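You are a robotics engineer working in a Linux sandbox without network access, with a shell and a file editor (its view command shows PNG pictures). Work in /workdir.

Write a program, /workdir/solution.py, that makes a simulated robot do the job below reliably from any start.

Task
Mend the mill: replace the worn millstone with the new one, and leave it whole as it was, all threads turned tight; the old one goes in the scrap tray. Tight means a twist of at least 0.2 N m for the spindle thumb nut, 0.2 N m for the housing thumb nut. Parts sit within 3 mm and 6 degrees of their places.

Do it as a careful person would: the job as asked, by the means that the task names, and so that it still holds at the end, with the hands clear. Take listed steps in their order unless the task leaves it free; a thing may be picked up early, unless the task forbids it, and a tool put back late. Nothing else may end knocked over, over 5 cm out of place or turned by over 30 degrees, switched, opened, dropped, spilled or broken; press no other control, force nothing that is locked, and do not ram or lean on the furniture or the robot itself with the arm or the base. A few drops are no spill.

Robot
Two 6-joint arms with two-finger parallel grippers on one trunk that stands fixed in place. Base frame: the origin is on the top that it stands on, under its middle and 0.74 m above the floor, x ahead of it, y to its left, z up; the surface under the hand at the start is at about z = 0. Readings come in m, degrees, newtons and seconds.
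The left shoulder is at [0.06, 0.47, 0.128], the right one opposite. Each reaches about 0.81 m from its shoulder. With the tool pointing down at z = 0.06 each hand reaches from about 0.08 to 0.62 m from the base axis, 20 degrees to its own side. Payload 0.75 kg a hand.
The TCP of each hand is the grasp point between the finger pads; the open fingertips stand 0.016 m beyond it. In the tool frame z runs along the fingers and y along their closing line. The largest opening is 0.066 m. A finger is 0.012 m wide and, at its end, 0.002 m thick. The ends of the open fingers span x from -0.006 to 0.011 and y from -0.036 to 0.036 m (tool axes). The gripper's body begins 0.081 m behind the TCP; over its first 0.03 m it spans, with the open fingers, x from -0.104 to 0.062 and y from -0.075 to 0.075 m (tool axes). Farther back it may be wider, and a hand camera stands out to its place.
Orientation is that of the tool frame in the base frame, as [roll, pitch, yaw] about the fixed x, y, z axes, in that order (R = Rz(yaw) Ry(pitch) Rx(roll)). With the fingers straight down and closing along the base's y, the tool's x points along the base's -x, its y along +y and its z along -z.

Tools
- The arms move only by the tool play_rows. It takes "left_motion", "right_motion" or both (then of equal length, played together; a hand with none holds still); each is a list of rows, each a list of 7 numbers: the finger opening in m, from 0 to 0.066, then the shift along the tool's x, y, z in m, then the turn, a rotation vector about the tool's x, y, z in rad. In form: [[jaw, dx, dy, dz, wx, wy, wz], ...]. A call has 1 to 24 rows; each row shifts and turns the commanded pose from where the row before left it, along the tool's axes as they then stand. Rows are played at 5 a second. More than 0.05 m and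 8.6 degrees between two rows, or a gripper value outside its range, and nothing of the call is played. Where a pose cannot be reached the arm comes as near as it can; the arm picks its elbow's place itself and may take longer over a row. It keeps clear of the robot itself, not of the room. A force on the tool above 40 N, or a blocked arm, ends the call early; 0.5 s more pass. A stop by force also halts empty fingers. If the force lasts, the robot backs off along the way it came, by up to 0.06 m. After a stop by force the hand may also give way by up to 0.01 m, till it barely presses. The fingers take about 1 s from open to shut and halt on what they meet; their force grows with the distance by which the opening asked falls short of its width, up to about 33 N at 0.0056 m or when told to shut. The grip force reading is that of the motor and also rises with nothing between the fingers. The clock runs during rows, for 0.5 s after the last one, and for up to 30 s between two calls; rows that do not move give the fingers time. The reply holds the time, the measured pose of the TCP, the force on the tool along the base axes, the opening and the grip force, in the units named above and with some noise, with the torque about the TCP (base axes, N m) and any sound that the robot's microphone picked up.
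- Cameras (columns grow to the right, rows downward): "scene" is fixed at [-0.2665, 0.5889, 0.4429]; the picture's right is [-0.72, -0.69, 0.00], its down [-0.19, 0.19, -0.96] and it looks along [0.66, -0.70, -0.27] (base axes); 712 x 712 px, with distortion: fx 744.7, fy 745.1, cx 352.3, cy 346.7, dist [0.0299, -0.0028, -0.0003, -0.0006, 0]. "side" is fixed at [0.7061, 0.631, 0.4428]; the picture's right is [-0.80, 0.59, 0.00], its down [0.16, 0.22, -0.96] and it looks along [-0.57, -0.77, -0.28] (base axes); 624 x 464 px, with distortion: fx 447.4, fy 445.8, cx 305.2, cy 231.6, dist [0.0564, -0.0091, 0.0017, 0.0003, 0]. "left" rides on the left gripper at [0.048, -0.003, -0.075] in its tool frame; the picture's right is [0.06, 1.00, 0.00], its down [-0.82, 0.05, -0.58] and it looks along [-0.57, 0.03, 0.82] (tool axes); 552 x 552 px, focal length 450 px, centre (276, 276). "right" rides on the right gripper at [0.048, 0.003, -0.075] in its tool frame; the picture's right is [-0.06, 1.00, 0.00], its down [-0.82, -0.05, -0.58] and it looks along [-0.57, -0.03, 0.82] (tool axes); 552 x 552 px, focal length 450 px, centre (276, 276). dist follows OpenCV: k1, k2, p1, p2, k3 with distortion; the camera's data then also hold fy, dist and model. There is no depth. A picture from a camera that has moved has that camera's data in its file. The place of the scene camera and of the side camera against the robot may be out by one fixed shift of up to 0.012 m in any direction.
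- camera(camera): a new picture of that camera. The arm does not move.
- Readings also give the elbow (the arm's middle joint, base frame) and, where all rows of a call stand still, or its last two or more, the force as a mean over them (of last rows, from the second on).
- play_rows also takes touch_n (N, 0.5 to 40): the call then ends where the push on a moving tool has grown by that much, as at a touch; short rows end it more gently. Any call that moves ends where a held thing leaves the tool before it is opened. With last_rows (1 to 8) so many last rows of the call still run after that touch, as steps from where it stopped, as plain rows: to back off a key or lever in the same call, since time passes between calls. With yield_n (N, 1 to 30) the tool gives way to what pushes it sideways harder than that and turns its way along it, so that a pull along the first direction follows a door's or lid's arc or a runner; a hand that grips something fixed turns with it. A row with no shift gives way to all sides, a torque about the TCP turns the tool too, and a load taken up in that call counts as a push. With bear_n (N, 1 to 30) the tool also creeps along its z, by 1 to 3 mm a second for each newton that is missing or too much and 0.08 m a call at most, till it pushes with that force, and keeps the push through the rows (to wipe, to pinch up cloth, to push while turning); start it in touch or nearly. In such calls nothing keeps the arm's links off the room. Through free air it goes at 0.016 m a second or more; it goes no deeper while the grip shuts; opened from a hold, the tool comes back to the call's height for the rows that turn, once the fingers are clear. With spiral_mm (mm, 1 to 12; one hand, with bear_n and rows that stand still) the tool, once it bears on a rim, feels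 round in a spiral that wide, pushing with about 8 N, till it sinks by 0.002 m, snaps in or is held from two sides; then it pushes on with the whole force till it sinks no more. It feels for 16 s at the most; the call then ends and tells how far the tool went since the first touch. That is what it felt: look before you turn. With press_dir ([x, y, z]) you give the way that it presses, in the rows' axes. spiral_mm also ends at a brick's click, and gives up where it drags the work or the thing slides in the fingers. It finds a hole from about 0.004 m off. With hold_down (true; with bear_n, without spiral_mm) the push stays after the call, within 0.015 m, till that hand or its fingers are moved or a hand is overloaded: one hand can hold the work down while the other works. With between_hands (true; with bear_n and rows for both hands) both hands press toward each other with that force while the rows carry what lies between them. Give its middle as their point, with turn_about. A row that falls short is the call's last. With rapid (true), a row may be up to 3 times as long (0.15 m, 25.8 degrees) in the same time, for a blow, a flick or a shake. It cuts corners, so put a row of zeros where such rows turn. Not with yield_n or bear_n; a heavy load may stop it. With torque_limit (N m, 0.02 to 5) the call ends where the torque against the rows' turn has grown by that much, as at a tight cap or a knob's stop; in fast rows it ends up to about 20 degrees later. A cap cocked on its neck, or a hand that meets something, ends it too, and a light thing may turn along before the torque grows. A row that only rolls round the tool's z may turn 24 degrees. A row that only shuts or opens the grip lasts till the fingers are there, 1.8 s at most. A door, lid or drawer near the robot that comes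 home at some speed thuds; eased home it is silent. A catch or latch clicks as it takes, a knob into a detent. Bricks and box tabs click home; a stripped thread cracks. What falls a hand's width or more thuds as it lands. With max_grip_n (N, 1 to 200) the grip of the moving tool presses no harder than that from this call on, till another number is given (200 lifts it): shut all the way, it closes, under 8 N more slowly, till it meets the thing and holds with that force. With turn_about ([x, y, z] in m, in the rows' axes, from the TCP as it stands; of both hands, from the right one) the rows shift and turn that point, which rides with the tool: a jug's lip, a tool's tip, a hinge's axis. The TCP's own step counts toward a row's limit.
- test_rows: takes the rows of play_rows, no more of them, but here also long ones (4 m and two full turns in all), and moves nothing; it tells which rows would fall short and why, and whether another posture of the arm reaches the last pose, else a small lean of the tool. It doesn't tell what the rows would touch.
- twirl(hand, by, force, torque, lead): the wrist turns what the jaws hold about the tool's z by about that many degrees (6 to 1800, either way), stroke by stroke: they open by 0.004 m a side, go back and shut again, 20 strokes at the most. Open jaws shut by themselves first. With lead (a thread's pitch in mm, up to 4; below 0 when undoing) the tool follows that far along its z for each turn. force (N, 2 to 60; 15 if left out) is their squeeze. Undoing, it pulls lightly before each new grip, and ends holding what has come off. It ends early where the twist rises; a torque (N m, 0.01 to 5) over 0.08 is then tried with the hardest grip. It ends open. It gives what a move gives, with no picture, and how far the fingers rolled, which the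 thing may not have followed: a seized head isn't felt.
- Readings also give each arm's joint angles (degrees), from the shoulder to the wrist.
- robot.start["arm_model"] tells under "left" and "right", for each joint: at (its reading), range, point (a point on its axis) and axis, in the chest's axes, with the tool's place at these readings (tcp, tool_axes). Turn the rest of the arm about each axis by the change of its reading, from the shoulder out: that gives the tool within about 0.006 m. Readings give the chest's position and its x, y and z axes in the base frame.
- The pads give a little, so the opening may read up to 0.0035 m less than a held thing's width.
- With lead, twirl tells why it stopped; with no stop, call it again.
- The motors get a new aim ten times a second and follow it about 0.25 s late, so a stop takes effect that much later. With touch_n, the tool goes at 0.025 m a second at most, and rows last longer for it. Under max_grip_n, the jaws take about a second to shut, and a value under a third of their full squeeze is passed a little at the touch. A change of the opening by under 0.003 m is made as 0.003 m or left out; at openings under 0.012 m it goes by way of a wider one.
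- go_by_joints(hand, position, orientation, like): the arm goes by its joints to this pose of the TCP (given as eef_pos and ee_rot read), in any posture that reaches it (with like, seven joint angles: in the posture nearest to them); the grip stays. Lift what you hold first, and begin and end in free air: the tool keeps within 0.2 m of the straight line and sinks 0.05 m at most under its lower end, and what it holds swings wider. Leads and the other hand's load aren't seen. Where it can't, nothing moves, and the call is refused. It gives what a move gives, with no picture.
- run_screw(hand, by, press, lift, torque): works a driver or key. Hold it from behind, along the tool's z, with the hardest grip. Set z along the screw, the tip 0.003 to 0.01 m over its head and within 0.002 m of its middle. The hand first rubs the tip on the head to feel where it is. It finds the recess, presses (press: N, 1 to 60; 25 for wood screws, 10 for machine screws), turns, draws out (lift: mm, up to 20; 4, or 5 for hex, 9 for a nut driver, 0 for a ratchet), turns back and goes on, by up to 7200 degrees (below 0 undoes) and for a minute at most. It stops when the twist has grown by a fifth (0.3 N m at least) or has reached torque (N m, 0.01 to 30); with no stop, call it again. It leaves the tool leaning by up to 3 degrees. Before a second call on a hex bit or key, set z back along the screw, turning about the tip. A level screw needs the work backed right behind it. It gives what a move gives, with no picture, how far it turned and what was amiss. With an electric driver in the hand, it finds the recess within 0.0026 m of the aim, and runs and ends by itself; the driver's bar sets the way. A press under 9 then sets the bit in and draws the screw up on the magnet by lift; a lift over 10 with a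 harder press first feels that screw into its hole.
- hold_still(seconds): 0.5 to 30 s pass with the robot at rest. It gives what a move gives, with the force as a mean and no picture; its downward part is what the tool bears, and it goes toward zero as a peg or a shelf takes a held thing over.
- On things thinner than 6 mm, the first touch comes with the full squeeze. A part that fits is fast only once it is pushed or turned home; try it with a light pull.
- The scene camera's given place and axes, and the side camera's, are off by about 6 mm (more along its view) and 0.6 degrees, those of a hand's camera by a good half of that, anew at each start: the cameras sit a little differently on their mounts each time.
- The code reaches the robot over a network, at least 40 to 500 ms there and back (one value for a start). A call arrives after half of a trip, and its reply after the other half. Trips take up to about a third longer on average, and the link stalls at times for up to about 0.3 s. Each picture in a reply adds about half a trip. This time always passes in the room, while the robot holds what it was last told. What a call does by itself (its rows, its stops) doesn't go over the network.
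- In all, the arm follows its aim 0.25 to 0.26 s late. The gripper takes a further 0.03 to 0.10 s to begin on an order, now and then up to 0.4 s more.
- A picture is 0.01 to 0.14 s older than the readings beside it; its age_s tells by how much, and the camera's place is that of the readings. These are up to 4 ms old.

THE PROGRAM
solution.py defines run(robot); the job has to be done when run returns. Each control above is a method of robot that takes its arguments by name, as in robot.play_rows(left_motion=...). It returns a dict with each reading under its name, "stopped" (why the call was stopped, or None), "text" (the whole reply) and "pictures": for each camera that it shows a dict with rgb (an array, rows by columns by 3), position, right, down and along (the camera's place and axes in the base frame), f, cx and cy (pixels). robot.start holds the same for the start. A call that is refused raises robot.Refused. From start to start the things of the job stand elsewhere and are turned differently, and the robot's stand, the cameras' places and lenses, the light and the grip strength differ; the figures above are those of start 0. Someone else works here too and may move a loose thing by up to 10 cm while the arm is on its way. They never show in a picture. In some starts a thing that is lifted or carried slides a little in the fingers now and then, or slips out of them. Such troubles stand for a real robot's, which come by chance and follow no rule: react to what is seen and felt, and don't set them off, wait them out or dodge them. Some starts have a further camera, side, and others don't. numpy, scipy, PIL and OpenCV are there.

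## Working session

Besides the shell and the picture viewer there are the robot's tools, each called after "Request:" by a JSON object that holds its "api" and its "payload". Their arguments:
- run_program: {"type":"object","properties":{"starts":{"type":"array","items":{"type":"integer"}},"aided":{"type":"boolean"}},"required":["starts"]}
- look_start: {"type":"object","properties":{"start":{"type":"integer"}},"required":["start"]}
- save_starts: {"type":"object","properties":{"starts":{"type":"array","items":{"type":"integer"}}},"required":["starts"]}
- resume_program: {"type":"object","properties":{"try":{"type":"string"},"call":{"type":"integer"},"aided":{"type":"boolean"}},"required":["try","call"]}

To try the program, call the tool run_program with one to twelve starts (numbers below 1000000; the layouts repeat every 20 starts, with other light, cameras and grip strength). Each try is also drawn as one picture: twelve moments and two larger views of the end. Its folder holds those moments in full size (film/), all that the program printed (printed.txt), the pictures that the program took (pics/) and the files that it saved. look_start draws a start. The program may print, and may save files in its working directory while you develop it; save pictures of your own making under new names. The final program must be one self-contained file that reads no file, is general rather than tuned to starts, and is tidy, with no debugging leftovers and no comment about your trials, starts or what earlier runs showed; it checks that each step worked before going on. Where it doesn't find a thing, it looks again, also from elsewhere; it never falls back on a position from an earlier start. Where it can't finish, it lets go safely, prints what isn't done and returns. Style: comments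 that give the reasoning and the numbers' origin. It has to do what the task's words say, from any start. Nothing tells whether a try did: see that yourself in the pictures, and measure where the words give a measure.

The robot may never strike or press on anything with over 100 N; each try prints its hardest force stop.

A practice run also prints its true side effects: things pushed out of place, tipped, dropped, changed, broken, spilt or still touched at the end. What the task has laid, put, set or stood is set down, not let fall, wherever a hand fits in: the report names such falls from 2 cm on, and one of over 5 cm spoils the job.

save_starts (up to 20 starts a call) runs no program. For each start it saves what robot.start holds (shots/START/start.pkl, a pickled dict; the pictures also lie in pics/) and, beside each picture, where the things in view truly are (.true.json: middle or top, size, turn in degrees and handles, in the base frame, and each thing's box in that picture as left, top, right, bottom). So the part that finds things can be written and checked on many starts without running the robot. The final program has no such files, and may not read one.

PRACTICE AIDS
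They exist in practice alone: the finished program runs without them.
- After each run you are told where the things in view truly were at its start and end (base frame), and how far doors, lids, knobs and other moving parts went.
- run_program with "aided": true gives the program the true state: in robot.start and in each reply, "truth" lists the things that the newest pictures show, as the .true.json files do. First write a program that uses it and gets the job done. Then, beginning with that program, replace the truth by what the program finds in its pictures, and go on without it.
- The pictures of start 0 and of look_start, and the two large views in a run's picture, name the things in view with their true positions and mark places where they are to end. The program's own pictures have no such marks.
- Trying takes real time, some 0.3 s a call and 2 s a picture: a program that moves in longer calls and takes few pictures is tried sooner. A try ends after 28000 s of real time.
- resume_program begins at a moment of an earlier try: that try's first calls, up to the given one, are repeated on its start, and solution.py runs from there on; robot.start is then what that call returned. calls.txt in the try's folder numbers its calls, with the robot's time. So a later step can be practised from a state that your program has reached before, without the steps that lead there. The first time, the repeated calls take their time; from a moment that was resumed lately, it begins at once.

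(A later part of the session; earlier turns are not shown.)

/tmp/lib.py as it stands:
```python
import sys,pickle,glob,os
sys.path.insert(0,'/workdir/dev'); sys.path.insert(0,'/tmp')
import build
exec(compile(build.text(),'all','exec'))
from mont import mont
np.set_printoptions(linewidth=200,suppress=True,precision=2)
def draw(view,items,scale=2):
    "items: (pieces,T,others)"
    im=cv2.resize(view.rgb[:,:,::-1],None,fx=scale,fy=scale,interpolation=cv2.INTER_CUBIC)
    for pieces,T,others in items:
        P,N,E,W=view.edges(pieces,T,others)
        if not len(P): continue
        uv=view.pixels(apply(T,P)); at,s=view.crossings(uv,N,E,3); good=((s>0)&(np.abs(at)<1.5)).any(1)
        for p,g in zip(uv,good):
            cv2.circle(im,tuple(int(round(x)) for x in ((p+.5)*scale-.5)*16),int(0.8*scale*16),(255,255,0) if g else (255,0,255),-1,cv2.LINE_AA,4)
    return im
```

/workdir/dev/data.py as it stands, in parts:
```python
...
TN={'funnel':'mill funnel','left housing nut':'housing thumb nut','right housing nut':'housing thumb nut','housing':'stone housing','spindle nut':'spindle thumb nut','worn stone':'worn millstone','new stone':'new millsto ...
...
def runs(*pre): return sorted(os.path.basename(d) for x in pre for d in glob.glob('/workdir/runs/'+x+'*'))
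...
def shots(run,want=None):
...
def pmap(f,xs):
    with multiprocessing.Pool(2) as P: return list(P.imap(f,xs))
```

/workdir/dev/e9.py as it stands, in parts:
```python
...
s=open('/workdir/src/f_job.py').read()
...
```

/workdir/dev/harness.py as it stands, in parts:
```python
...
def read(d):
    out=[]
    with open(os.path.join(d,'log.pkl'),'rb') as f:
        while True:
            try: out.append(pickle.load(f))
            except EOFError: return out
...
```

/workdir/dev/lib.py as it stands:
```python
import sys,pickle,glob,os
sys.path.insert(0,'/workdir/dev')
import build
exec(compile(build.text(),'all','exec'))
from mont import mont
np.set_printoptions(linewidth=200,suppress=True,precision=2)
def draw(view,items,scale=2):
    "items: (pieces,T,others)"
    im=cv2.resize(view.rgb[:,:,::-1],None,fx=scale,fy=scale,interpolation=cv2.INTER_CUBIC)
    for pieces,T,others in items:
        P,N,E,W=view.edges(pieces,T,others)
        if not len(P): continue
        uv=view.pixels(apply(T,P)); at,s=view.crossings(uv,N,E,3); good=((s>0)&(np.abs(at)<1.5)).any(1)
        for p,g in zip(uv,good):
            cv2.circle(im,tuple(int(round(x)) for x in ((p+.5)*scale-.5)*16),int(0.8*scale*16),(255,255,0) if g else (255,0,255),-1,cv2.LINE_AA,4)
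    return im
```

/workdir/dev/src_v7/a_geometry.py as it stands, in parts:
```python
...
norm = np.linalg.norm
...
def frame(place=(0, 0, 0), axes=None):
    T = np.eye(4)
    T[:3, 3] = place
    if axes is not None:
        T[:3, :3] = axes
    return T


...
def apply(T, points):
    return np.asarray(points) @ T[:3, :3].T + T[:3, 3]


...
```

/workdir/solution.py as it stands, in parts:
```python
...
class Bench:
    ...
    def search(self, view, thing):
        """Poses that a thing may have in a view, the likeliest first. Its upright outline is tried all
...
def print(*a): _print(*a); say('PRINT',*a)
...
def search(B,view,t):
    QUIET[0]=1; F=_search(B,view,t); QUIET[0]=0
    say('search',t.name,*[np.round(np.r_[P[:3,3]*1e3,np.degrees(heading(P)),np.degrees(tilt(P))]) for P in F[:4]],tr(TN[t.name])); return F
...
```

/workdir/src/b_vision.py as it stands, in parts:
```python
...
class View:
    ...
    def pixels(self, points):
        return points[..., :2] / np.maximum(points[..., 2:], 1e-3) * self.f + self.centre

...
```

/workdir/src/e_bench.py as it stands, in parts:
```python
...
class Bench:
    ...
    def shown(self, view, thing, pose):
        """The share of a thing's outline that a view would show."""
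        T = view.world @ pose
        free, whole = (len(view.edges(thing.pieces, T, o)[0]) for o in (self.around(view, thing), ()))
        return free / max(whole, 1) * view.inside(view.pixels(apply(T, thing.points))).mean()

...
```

Request:
{"api": "run_program", "payload": {"starts": [132,133,134,135,136,137,138,139], "aided": true}}

```text
start 132: the program ran to its end; ended at 1108 s after 255 calls; force stops 0; side effects: none; picture: runs/019_start132/film.png
truly, at the start (base frame, m): new millstone middle [0.184, 0.246, 0.024], turned -35.0 degrees; stone housing middle [0.315, 0.065, 0.13], turned -90.0 degrees; mill funnel middle [0.315, 0.065, 0.185], turned -90.0 degrees; spindle thumb nut middle [0.315, 0.065, 0.132], turned -90.0 degrees; housing thumb nut middle [0.315, 0.141, 0.115], turned -90.0 degrees; housing thumb nut middle [0.315, -0.011, 0.115], turned -90.0 degrees; scrap tray top [0.385, -0.165, 0.018], turned -90.0 degrees; flour mill base middle [0.304, 0.065, 0.075], turned -90.0 degrees; mill work board middle [0.325, 0.065, 0.007], turned -90.0 degrees; scrap tray middle [0.385, -0.165, 0.028], turned -90.0 degrees
truly, at the end (base frame, m): new millstone middle [0.184, 0.246, 0.024], turned -35.0 degrees; stone housing middle [0.335, 0.152, 0.13], turned -67.0 degrees; mill funnel middle [0.501, 0.252, 0.045], turned -66.0 degrees; spindle thumb nut middle [0.315, 0.065, 0.132], turned -90.0 degrees; housing thumb nut middle [0.444, 0.454, 0.024], turned -49.0 degrees; housing thumb nut middle [0.34, -0.076, 0.024], turned -108.0 degrees; worn millstone middle [0.315, 0.065, 0.113], turned -90.0 degrees; scrap tray top [0.385, -0.165, 0.018], turned -90.0 degrees; scrap tray middle [0.385, -0.165, 0.028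], turned -90.0 degrees; flour mill base middle [0.304, 0.065, 0.075], turned -90.0 degrees
Trouble: the funnel slipped out of the fingers.
GAVE UP ['funnel']
Trouble: the right housing nut slipped out of the fingers.
Trouble: the housing slipped out of the fingers.
GAVE UP ['housing']
Not done: take off the housing; take off the spindle nut; put the worn stone in the scrap tray

start 133: the program ran to its end; ended at 1326 s after 438 calls; force stops 0; side effects: none; picture: runs/019_start133/film.png
truly, at the start (base frame, m): new millstone middle [0.216, 0.241, 0.024], turned -128.0 degrees; stone housing middle [0.315, -0.035, 0.13], turned -90.0 degrees; mill funnel middle [0.315, -0.035, 0.185], turned -90.0 degrees; spindle thumb nut middle [0.315, -0.035, 0.132], turned -90.0 degrees; housing thumb nut middle [0.315, 0.041, 0.115], turned -90.0 degrees; housing thumb nut middle [0.315, -0.111, 0.115], turned -90.0 degrees; scrap tray top [0.385, -0.265, 0.018], turned -90.0 degrees; scrap tray middle [0.385, -0.265, 0.028], turned -90.0 degrees
truly, at the end (base frame, m): new millstone middle [0.216, 0.241, 0.024], turned -128.0 degrees; stone housing middle [0.102, -0.077, 0.036], turned -138.0 degrees; mill funnel middle [0.286, -0.411, 0.05], turned 150.0 degrees; spindle thumb nut middle [0.225, -0.315, 0.023], turned -102.0 degrees; housing thumb nut middle [0.444, 0.354, 0.024], turned -66.0 degrees; housing thumb nut middle [0.443, -0.425, 0.024], turned -86.0 degrees; worn millstone middle [0.319, -0.057, 0.126], turned -100.0 degrees; scrap tray top [0.385, -0.265, 0.018], turned -90.0 degrees; scrap tray middle [0.385, -0.265, 0.028], turned -90.0 degrees
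Trouble: the funnel slipped out of the fingers.
Trouble: the right housing nut slipped out of the fingers.
Trouble: the housing slipped out of the fingers.
GAVE UP ['housing']
Trouble: the spindle nut slipped out of the fingers.
Trouble: the worn stone slipped out of the fingers.
GAVE UP ['worn stone']
Not done: put the worn stone in the scrap tray

start 134: the program ran to its end; ended at 1242 s after 442 calls; force stops 0; side effects: none; picture: runs/019_start134/film.png
truly, at the start (base frame, m): new millstone middle [0.257, 0.236, 0.024], turned -116.0 degrees; stone housing middle [0.315, 0.065, 0.13], turned -90.0 degrees; mill funnel middle [0.315, 0.065, 0.185], turned -90.0 degrees; spindle thumb nut middle [0.315, 0.065, 0.132], turned -90.0 degrees; housing thumb nut middle [0.315, 0.141, 0.115], turned -90.0 degrees; housing thumb nut middle [0.315, -0.011, 0.115], turned -90.0 degrees; worn millstone middle [0.315, 0.065, 0.113], turned -90.0 degrees; scrap tray top [0.385, -0.165, 0.018], turned -90.0 degrees; flour mill base middle [0.304, 0.065, 0.075], turned -90.0 degrees; mill work board middle [0.325, 0.065, 0.007], turned -90.0 degrees; scrap tray middle [0.385, -0.165, 0.028], turned -90.0 degrees
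truly, at the end (base frame, m): new millstone middle [0.257, 0.236, 0.024], turned -116.0 degrees; stone housing middle [0.394, 0.243, 0.045], turned -45.0 degrees; mill funnel middle [0.509, 0.308, 0.044], turned -62.0 degrees; housing thumb nut middle [0.448, 0.453, 0.024], turned 68.0 degrees; housing thumb nut middle [0.445, -0.325, 0.024], turned -147.0 degrees; worn millstone middle [0.385, -0.165, 0.028], turned -20.0 degrees; scrap tray top [0.385, -0.165, 0.018], turned -90.0 degrees; scrap tray middle [0.385, -0.165, 0.028], turned -90.0 degrees; flour mill base middle [0.303, 0.065, 0.075], turned -90.0 degrees; mill work board middle [0.325, 0.065, 0.007], turned -90.0 degrees
Trouble: the funnel slipped out of the fingers.
GAVE UP ['funnel']
Trouble: the left housing nut slipped out of the fingers.
Trouble: the housing slipped out of the fingers.
Trouble: the spindle nut slipped out of the fingers.
Trouble: the worn stone slipped out of the fingers.
The mill is mended.

start 135: the program ran to its end; ended at 1442 s after 391 calls; force stops 0; side effects: none; picture: runs/019_start135/film.png
truly, at the start (base frame, m): new millstone middle [0.198, 0.212, 0.024], turned -23.0 degrees; stone housing middle [0.315, -0.035, 0.13], turned -90.0 degrees; mill funnel middle [0.315, -0.035, 0.185], turned -90.0 degrees; spindle thumb nut middle [0.315, -0.035, 0.132], turned -90.0 degrees; housing thumb nut middle [0.315, 0.041, 0.115], turned -90.0 degrees; housing thumb nut middle [0.315, -0.111, 0.115], turned -90.0 degrees; scrap tray top [0.385, -0.265, 0.018], turned -90.0 degrees; flour mill base middle [0.304, -0.035, 0.075], turned -90.0 degrees; mill work board middle [0.325, -0.035, 0.007], turned -90.0 degrees; scrap tray middle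 [0.385, -0.265, 0.028], turned -90.0 degrees
truly, at the end (base frame, m): new millstone middle [0.198, 0.212, 0.024], turned -23.0 degrees; stone housing middle [0.14, -0.151, 0.036], turned -168.0 degrees; mill funnel middle [0.289, -0.252, 0.05], turned 127.0 degrees; spindle thumb nut middle [0.365, -0.425, 0.023], turned -158.0 degrees; housing thumb nut middle [0.444, 0.353, 0.024], turned -92.0 degrees; housing thumb nut middle [0.445, -0.426, 0.024], turned -160.0 degrees; worn millstone middle [0.391, -0.266, 0.028], turned -125.0 degrees; scrap tray top [0.392, -0.265, 0.018], turned -94.0 degrees; scrap tray middle [0.392, -0.265, 0.028], turned -94.0 degrees; flour mill base middle [0.303, -0.035, 0.075], turned -90.0 degrees
Trouble: the funnel slipped out of the fingers.
GAVE UP ['funnel']
Trouble: the left housing nut slipped out of the fingers.
Trouble: the housing slipped out of the fingers.
GAVE UP ['housing']
Trouble: the spindle nut slipped out of the fingers.
Trouble: the worn stone slipped out of the fingers.
The mill is mended.

start 136: the program ran to its end; ended at 1271 s after 304 calls; force stops 0; side effects: none; picture: runs/019_start136/film.png
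truly, at the start (base frame, m): new millstone middle [0.264, 0.255, 0.024], turned 131.0 degrees; stone housing middle [0.315, -0.035, 0.13], turned -90.0 degrees; mill funnel middle [0.315, -0.035, 0.185], turned -90.0 degrees; housing thumb nut middle [0.315, 0.041, 0.115], turned -90.0 degrees; housing thumb nut middle [0.315, -0.111, 0.115], turned -90.0 degrees; scrap tray top [0.385, -0.265, 0.018], turned -90.0 degrees; scrap tray middle [0.385, -0.265, 0.028], turned -90.0 degrees
truly, at the end (base frame, m): new millstone middle [0.264, 0.255, 0.024], turned 131.0 degrees; stone housing middle [0.3, -0.14, 0.13], turned -66.0 degrees; mill funnel middle [0.135, -0.324, 0.044], turned -167.0 degrees; spindle thumb nut middle [0.315, -0.035, 0.132], turned -90.0 degrees; housing thumb nut middle [0.444, 0.355, 0.024], turned -73.0 degrees; housing thumb nut middle [0.368, -0.191, 0.024], turned -172.0 degrees; worn millstone middle [0.315, -0.035, 0.113], turned -90.0 degrees; scrap tray top [0.385, -0.265, 0.018], turned -90.0 degrees; scrap tray middle [0.385, -0.265, 0.028], turned -90.0 degrees; flour mill base middle [0.304, -0.035, 0.075], turned -90.0 degrees
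Trouble: the funnel slipped out of the fingers.
GAVE UP ['funnel']
Trouble: the right housing nut slipped out of the fingers.
Trouble: no hand can get at the right housing nut.
Trouble: no hand can get at the right housing nut.
Trouble: no hand can get at the right housing nut.
Trouble: no hand can get at the right housing nut.
GAVE UP ['right housing nut']
Trouble: the housing slipped out of the fingers.
GAVE UP ['housing']
Not done: take off the housing; take off the spindle nut; put the worn stone in the scrap tray

start 137: the program ran to its end; ended at 1852 s after 461 calls; force stops 0; side effects: none; picture: runs/019_start137/film.png
truly, at the start (base frame, m): new millstone middle [0.229, 0.245, 0.024], turned 151.0 degrees; stone housing middle [0.315, 0.065, 0.13], turned -90.0 degrees; mill funnel middle [0.315, 0.065, 0.185], turned -90.0 degrees; spindle thumb nut middle [0.315, 0.065, 0.132], turned -90.0 degrees; housing thumb nut middle [0.315, 0.141, 0.115], turned -90.0 degrees; housing thumb nut middle [0.315, -0.011, 0.115], turned -90.0 degrees; flour mill base middle [0.304, 0.065, 0.075], turned -90.0 degrees; mill work board middle [0.325, 0.065, 0.007], turned -90.0 degrees; mill leaflet middle [0.596, 0.108, 0.133], turned -90.0 degrees; scrap tray middle [0.385, -0.165, 0.028], turned -90.0 degrees
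truly, at the end (base frame, m): 
Trouble: the funnel slipped out of the fingers.
GAVE UP ['funnel']
Trouble: the left housing nut slipped out of the fingers.
Trouble: the fingers lost the left housing nut.
Trouble: the housing slipped out of the fingers.
GAVE UP ['housing']
Trouble: the spindle nut slipped out of the fingers.
Trouble: the worn stone slipped out of the fingers.
GAVE UP ['worn stone']
Not done: put the worn stone in the scrap tray

start 138: the program ran to its end; ended at 1247 s after 382 calls; force stops 0; side effects: none; picture: runs/019_start138/film.png
truly, at the start (base frame, m): new millstone middle [0.231, 0.22, 0.024], turned -56.0 degrees; stone housing middle [0.315, 0.065, 0.13], turned -90.0 degrees; mill funnel middle [0.315, 0.065, 0.185], turned -90.0 degrees; spindle thumb nut middle [0.315, 0.065, 0.132], turned -90.0 degrees; housing thumb nut middle [0.315, 0.141, 0.115], turned -90.0 degrees; housing thumb nut middle [0.315, -0.011, 0.115], turned -90.0 degrees; scrap tray top [0.385, -0.165, 0.018], turned -90.0 degrees; flour mill base middle [0.304, 0.065, 0.075], turned -90.0 degrees; mill work board middle [0.325, 0.065, 0.007], turned -90.0 degrees; scrap tray middle [0.385, -0.165, 0.028], turned -90.0 degrees
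truly, at the end (base frame, m): new millstone middle [0.231, 0.22, 0.024], turned -56.0 degrees; stone housing middle [0.366, 0.254, 0.045], turned -45.0 degrees; mill funnel middle [0.087, 0.045, 0.036], turned -145.0 degrees; spindle thumb nut middle [0.367, 0.454, 0.023], turned -43.0 degrees; housing thumb nut middle [0.444, 0.454, 0.024], turned -57.0 degrees; housing thumb nut middle [0.454, -0.317, 0.024], turned -128.0 degrees; worn millstone middle [0.386, -0.167, 0.028], turned -92.0 degrees; scrap tray top [0.385, -0.167, 0.018], turned -90.0 degrees; scrap tray middle [0.385, -0.167, 0.028], turned -90.0 degrees; flour mill base middle [0.304, 0.065, 0.075], turned -90.0 degrees
Trouble: the funnel slipped out of the fingers.
GAVE UP ['funnel']
Trouble: the right housing nut slipped out of the fingers.
Trouble: the housing slipped out of the fingers.
Trouble: the mill cannot be found.
Trouble: the spindle nut slipped out of the fingers.
Trouble: the worn stone slipped out of the fingers.
The mill is mended.

start 139: the program ran to its end; ended at 1144 s after 287 calls; force stops 0; side effects: none; picture: runs/019_start139/film.png
truly, at the start (base frame, m): new millstone middle [0.231, 0.23, 0.024], turned 88.0 degrees; stone housing middle [0.315, 0.065, 0.13], turned -90.0 degrees; mill funnel middle [0.315, 0.065, 0.185], turned -90.0 degrees; spindle thumb nut middle [0.315, 0.065, 0.132], turned -90.0 degrees; housing thumb nut middle [0.315, 0.141, 0.115], turned -90.0 degrees; housing thumb nut middle [0.315, -0.011, 0.115], turned -90.0 degrees; flour mill base middle [0.304, 0.065, 0.075], turned -90.0 degrees; mill work board middle [0.325, 0.065, 0.007], turned -90.0 degrees; scrap tray middle [0.385, -0.165, 0.028],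 turned -90.0 degrees
truly, at the end (base frame, m): new millstone middle [0.231, 0.23, 0.024], turned 89.0 degrees; stone housing middle [0.336, 0.157, 0.13], turned -63.0 degrees; mill funnel middle [0.532, 0.054, 0.034], turned -122.0 degrees; spindle thumb nut middle [0.315, 0.065, 0.132], turned -90.0 degrees; housing thumb nut middle [0.445, 0.455, 0.024], turned -53.0 degrees; housing thumb nut middle [0.351, -0.091, 0.024], turned -121.0 degrees; worn millstone middle [0.315, 0.065, 0.113], turned -90.0 degrees; scrap tray top [0.385, -0.165, 0.018], turned -90.0 degrees; scrap tray middle [0.385, -0.165, 0.028], turned -90.0 degrees; flour mill base middle [0.304, 0.065, 0.075], turned -90.0 degrees
Trouble: the funnel slipped out of the fingers.
GAVE UP ['funnel']
Trouble: the right housing nut slipped out of the fingers.
Trouble: the housing slipped out of the fingers.
Trouble: the housing slipped out of the fingers.
GAVE UP ['housing']
Not done: take off the housing; take off the spindle nut; put the worn stone in the scrap tray
```

```bash
cd /workdir; cp dev/clean_018.py solution.py; cat > dev/drops.py <<'E'
import sys,glob,re
for d in sorted(glob.glob('/workdir/runs/'+sys.argv[1]+'*')):
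    L=open(d+'/log.txt').read().split('\n'); print('==',d[-12:])
    for i,l in enumerate(L):
        if ' DROP ' in l:
            name=re.search(r'DROP (\D+) ',l)[1]; j=next((k for k in range(i,len(L)) if ' STEP ' in L[k]),len(L)-2); seg=L[i:j]
            tr=[re.search(r'\[\(\[.*',x)[0] for x in seg if ('search '+name in x or 'sight '+name in x or 'sits '+name in x) and '[([' in x]
            print('  ',l.split(' ')[0][1:]+'-'+L[j].split(' ')[0][1:],l.split('DROP ')[1],'->',tr[0] if tr else '', 'HOME'*any('(0.6,) True' in x for x in seg),'TIPPED'*sum('TIPPED' in x for x in seg),'GAVEUP'*any('GAVE' in x for x in seg),'troubles',sum('Trouble' in x for x in seg)-1,'searches',sum('] search ' in x for x in seg))
E
python3 dev/drops.py 019 | cut -c1-210
```

```text
== 019_start132
   35-96 funnel 58 [ 16.  65. 196.] -> [([0.501, 0.252, 0.045], -66.0, 168)]   GAVEUP troubles 0 searches 22
   156-177 right housing nut 41 [  20. -133.  146.] -> [([0.444, 0.454, 0.024], -49.0, 0), ([0.34, -0.076, 0.024], -108.0, 0)]    troubles 0 searches 3
   189-254 housing 45 [  8.  54. 167.] -> [([0.335, 0.152, 0.13], -67.0, 0)]   GAVEUP troubles 0 searches 22
== 019_start133
   34-84 funnel 47 [ -0. -62. 193.] -> [([0.147, -0.253, 0.033], -127.0, 57)]  TIPPED  troubles 0 searches 10
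   144-182 right housing nut 39 [  24. -130.  130.] -> [([0.444, 0.354, 0.024], -66.0, 0), ([0.426, -0.176, 0.027], -8.0, 90)]  TIPPED  troubles 0 searches 3
   193-253 housing 58 [-20. -57. 174.] -> [([0.102, -0.077, 0.036], -138.0, 97)]   GAVEUP troubles 0 searches 22
   279-354 spindle nut 1 [ -5. -33. 156.] -> [([0.296, -0.085, 0.108], 34.0, 180)]  TIPPEDTIPPED  troubles 0 searches 1
   365-437 worn stone 26 [  9. -35. 151.] -> [([0.319, -0.057, 0.126], -100.0, 52)]   GAVEUP troubles 0 searches 22
== 019_start134
   35-94 funnel 61 [ 21.  68. 189.] -> [([0.509, 0.308, 0.044], -62.0, 170)]   GAVEUP troubles 0 searches 22
   120-185 left housing nut 36 [ 21. 132. 132.] -> [([0.33, 0.181, 0.027], -8.0, 90), ([0.315, -0.011, 0.115], -90.0, 0)]  TIPPEDTIPPED  troubles 0 searches 1
   229-267 housing 15 [ 10.  29. 160.] -> [([0.316, 0.081, 0.153], -82.0, 3)]    troubles 0 searches 1
   293-355 spindle nut 49 [ 10.  58. 152.] -> [([0.329, 0.132, 0.108], 174.0, 180)]  TIPPED  troubles 0 searches 1
   371-441 worn stone 66 [ 25. -81. 146.] -> [([0.338, -0.003, 0.12], -98.0, 25)]    troubles 0 searches 5
== 019_start135
   35-97 funnel 42 [-10. -65. 192.] -> [([0.289, -0.252, 0.05], 127.0, 180)]   GAVEUP troubles 0 searches 22
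   126-164 left housing nut 11 [ 12. 101. 135.] -> [([0.358, 0.282, 0.026], -29.0, 59), ([0.315, -0.111, 0.115], -90.0, 0)]  TIPPED  troubles 0 searches 2
   208-268 housing 42 [-24. -60. 173.] -> [([0.14, -0.151, 0.036], -168.0, 98)]   GAVEUP troubles 0 searches 22
   294-339 spindle nut 55 [  1. -62. 163.] -> [([0.317, -0.094, 0.108], -112.0, 0)]    troubles 0 searches 3
   350-390 worn stone 34 [ 15. -57. 156.] -> [([0.327, -0.084, 0.109], -102.0, 0)]    troubles 0 searches 1
== 019_start136
   34-94 funnel 59 [ -8. -61. 194.] -> [([0.261, -0.35, 0.05], 168.0, 180)]   GAVEUP troubles 0 searches 22
   153-227 right housing nut 42 [  29. -125.  141.] -> [([0.444, 0.355, 0.024], -73.0, 0), ([0.368, -0.191, 0.024], -172.0, 180)]  TIPPEDTIPPEDTIPPEDTIPPED GAVEUP troubles 4 searches 3
   239-303 housing 66 [-34. -84. 170.] -> [([0.3, -0.14, 0.13], -66.0, 17)]   GAVEUP troubles 0 searches 22
== 019_start137
   35-96 funnel 43 [ 22.  72. 189.] -> [([0.451, 0.018, 0.05], 23.0, 180)]   GAVEUP troubles 0 searches 22
   122-204 left housing nut 0 [ -1.  78. 138.] -> [([0.315, 0.141, 0.121], -110.0, 0), ([0.315, -0.011, 0.115], -90.0, 0)] HOME   troubles 1 searches 0
   248-311 housing 45 [ 59.  33. 156.] -> [([0.484, 0.261, 0.048], 48.0, 110)]   GAVEUP troubles 0 searches 22
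   337-357 spindle nut 0 [  1.  -1. 152.] ->     troubles 0 searches 1
   368-460 worn stone 20 [ -2. -32. 151.] -> [([0.282, 0.022, 0.127], -11.0, 90)]   GAVEUP troubles 0 searches 22
== 019_start138
   35-96 funnel 12 [  9.  38. 191.] -> [([0.317, 0.057, 0.193], -92.0, 23)]   GAVEUP troubles 0 searches 22
   156-196 right housing nut 82 [  34. -155.  136.] -> [([0.444, 0.454, 0.024], -57.0, 0), ([0.445, -0.006, 0.027], -128.0, 90)]  TIPPED  troubles 0 searches 3
   208-264 housing 26 [  5.  31. 165.] -> [([0.293, 0.065, 0.144], -91.0, 25)]    troubles 1 searches 1
   290-329 spindle nut 42 [  5.  58. 153.] -> [([0.322, 0.113, 0.108], -91.0, 0)]    troubles 0 searches 1
   341-381 worn stone 69 [ 28. -91. 163.] -> [([0.347, -0.026, 0.109], -102.0, 0)]    troubles 0 searches 1
== 019_start139
   35-102 funnel 56 [ 15.  65. 191.] -> [([0.532, 0.054, 0.034], -122.0, 57)]   GAVEUP troubles 0 searches 22
   163-184 right housing nut 83 [  41. -149.  137.] -> [([0.445, 0.455, 0.024], -53.0, 0), ([0.351, -0.091, 0.024], -121.0, 0)]    troubles 0 searches 3
   223-286 housing 60 [ 17.  76. 165.] -> [([0.336, 0.157, 0.13], -63.0, 0)]   GAVEUP troubles 0 searches 22
```

```bash
cd /workdir/dev; export OMP_NUM_THREADS=1; cat > mk19.py <<'E'
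"collects the pictures in which a lost thing is in view"
from data import *
def one(run):
    out=[]
    for n,B,v,T in shots(run):
        for t in B.things[:-2]:
            if t.pose is None and TN[t.name] in T:
                cs=[c for c in T[TN[t.name]] if not any(u is not t and TN[u.name]==TN[t.name] and u.pose is not None and norm(apply(u.place,u.middle)-c[0])<0.02 for u in B.things)]
                if not cs: continue
                c=cs[0]; uv=v.pixels(apply(v.world,c[0])); sh=B.shown(v,t,frame(c[0]-t.middle))
                if sh>0.6: out.append((run,n,t.name,c,round(sh,2),round(norm(apply(v.world,c[0])),2)))
    return out
R=sum(pmap(one,runs(*sys.argv[2:])),[]); pickle.dump(R,open(sys.argv[1],'wb'))
import collections
D=collections.defaultdict(list)
for r in R: D[r[0],r[2],r[3][2]].append(r[1])
for k,v in D.items():
    if 'nut' not in k[1]: print(k,v)
E
timeout 570 python3 mk19.py set19.pkl 019; sed -n '/TIPPED right housing/,/GAVE/p' ../runs/019_start136/log.txt | grep -v ' go \| look ' | head -24 | cut -c1-200
```

```text
('019_start132', 'funnel', 168) [41, 48, 51, 62, 66, 68, 70, 74, 78, 80, 88]
('019_start132', 'housing', 0) [194, 199, 204, 214, 216, 218, 220, 226, 230, 242, 249]
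('019_start133', 'funnel', 57) [51, 65, 67]
('019_start133', 'housing', 97) [224, 232, 236, 250]
('019_start133', 'worn stone', 52) [369, 372, 374, 377, 380, 382, 388, 392, 394, 400, 402, 404, 406, 408, 412, 418, 422, 426, 430, 437]
('019_start134', 'funnel', 170) [41, 48, 51, 60, 64, 66, 68, 72, 76, 78, 82, 86, 90]
('019_start134', 'housing', 3) [232, 235, 238, 240, 242]
('019_start134', 'worn stone', 25) [375, 378, 381, 383, 394, 402, 405]
('019_start135', 'funnel', 180) [47, 54, 56, 58, 60, 64, 66, 68, 70, 78, 82, 86, 97]
('019_start135', 'housing', 98) [229, 231, 239, 251, 255]
('019_start135', 'worn stone', 0) [354, 357, 359, 362, 365]
('019_start136', 'funnel', 180) [46, 51, 65, 83, 87]
('019_start136', 'housing', 17) [243, 245, 247, 255, 260, 264, 266, 268, 270, 274, 276, 288, 292, 298, 303]
('019_start137', 'funnel', 180) [38, 41, 44, 46, 51, 53, 56, 58, 64, 70, 72, 80, 90, 96]
('019_start137', 'housing', 110) [254, 259, 261, 264, 271, 279, 289, 295, 297]
('019_start137', 'worn stone', 90) [372, 375, 378, 385, 388, 397, 399, 410, 413, 425, 429, 460]
('019_start138', 'funnel', 23) [38, 41, 44, 48, 64, 68, 72]
('019_start138', 'funnel', 180) [86, 94]
('019_start138', 'housing', 25) [211, 214, 216, 218, 220, 226, 229, 232, 235, 237, 239]
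('019_start138', 'worn stone', 0) [345, 348, 351, 353, 356]
('019_start139', 'funnel', 57) [44, 46, 51, 53, 56, 58, 61, 66, 70, 74, 78, 80, 86, 88, 96]
('019_start139', 'housing', 0) [196, 199, 202, 226, 228, 230, 233, 236, 238, 248, 250, 252, 254, 256, 264, 268]
[176 738s r1763] TIPPED right housing nut
[176 738s r1764] choose right housing nut False None
[176 738s r1765] choose right housing nut False None
[176 738s r1765] DRAW right housing nut False [  57. -206.  138.]
[176 738s r1765] PRINT Trouble: no hand can get at the right housing nut.
[185 761s r1788] sight new stone [-51.7 290.1  15.1] 0.0 tilt 0 share 0.95 [([0.264, 0.255, 0.024], 131.0, 0)]
[192 772s r1800] TIPPED right housing nut
[192 772s r1801] choose right housing nut False None
[192 772s r1802] choose right housing nut False None
[192 772s r1803] DRAW right housing nut False [  57. -206.  138.]
[192 772s r1803] PRINT Trouble: no hand can get at the right housing nut.
[201 796s r1827] sight new stone [-52.2 290.2  15.1] 0.0 tilt 0 share 0.95 [([0.264, 0.255, 0.024], 131.0, 0)]
[208 807s r1839] TIPPED right housing nut
[208 807s r1840] choose right housing nut False None
[208 807s r1841] choose right housing nut False None
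[208 807s r1841] DRAW right housing nut False [  57. -206.  138.]
[208 807s r1841] PRINT Trouble: no hand can get at the right housing nut.
[217 830s r1864] sight new stone [-51.7 290.2  15.1] 0.0 tilt 0 share 0.95 [([0.264, 0.255, 0.024], 131.0, 0)]
[224 841s r1876] TIPPED right housing nut
[224 841s r1877] choose right housing nut False None
[224 841s r1879] choose right housing nut False None
[224 841s r1880] DRAW right housing nut False [  57. -206.  138.]
[224 841s r1880] PRINT Trouble: no hand can get at the right housing nut.
[224 841s r1880] PRINT GAVE UP ['right housing nut']
```

```bash
cd /workdir/dev; export OMP_NUM_THREADS=1; cat > t50.py <<'E'
from data import *
ims=[];ms=[]
for run,calls in (('019_start132',[66,199]),('019_start133',[232,374]),('019_start135',[56,231]),('019_start137',[56,261]),('019_start138',[44]),('019_start139',[46])):
    for n,B,v,T in shots(run,calls):
        im=np.ascontiguousarray(v.rgb[...,::-1]); s=v.shades; ch=s[...,1]+s[...,2]; lit=s[...,0]>np.median(s[...,0])
        wood=np.median(ch[lit&(s[...,1]>0)])
        m=im.copy(); m[(s[...,1]>-0.1)&(s[...,1]<0.16)&(s[...,2]<0.22)&(s[...,0]>1.65)]=(255,0,0)
        cv2.putText(im,f'{run[-3:]} {n} {wood:.2f}',(8,40),0,1.4,(255,255,0),3); ims.append(im); ms.append(m)
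cv2.imwrite('m.png',cv2.resize(np.vstack([np.hstack(x) for x in (ims[:5],ms[:5],ims[5:],ms[5:])]),None,fx=0.48,fy=0.48,interpolation=cv2.INTER_AREA))
E
python3 t50.py
```

```text
(no output)
```

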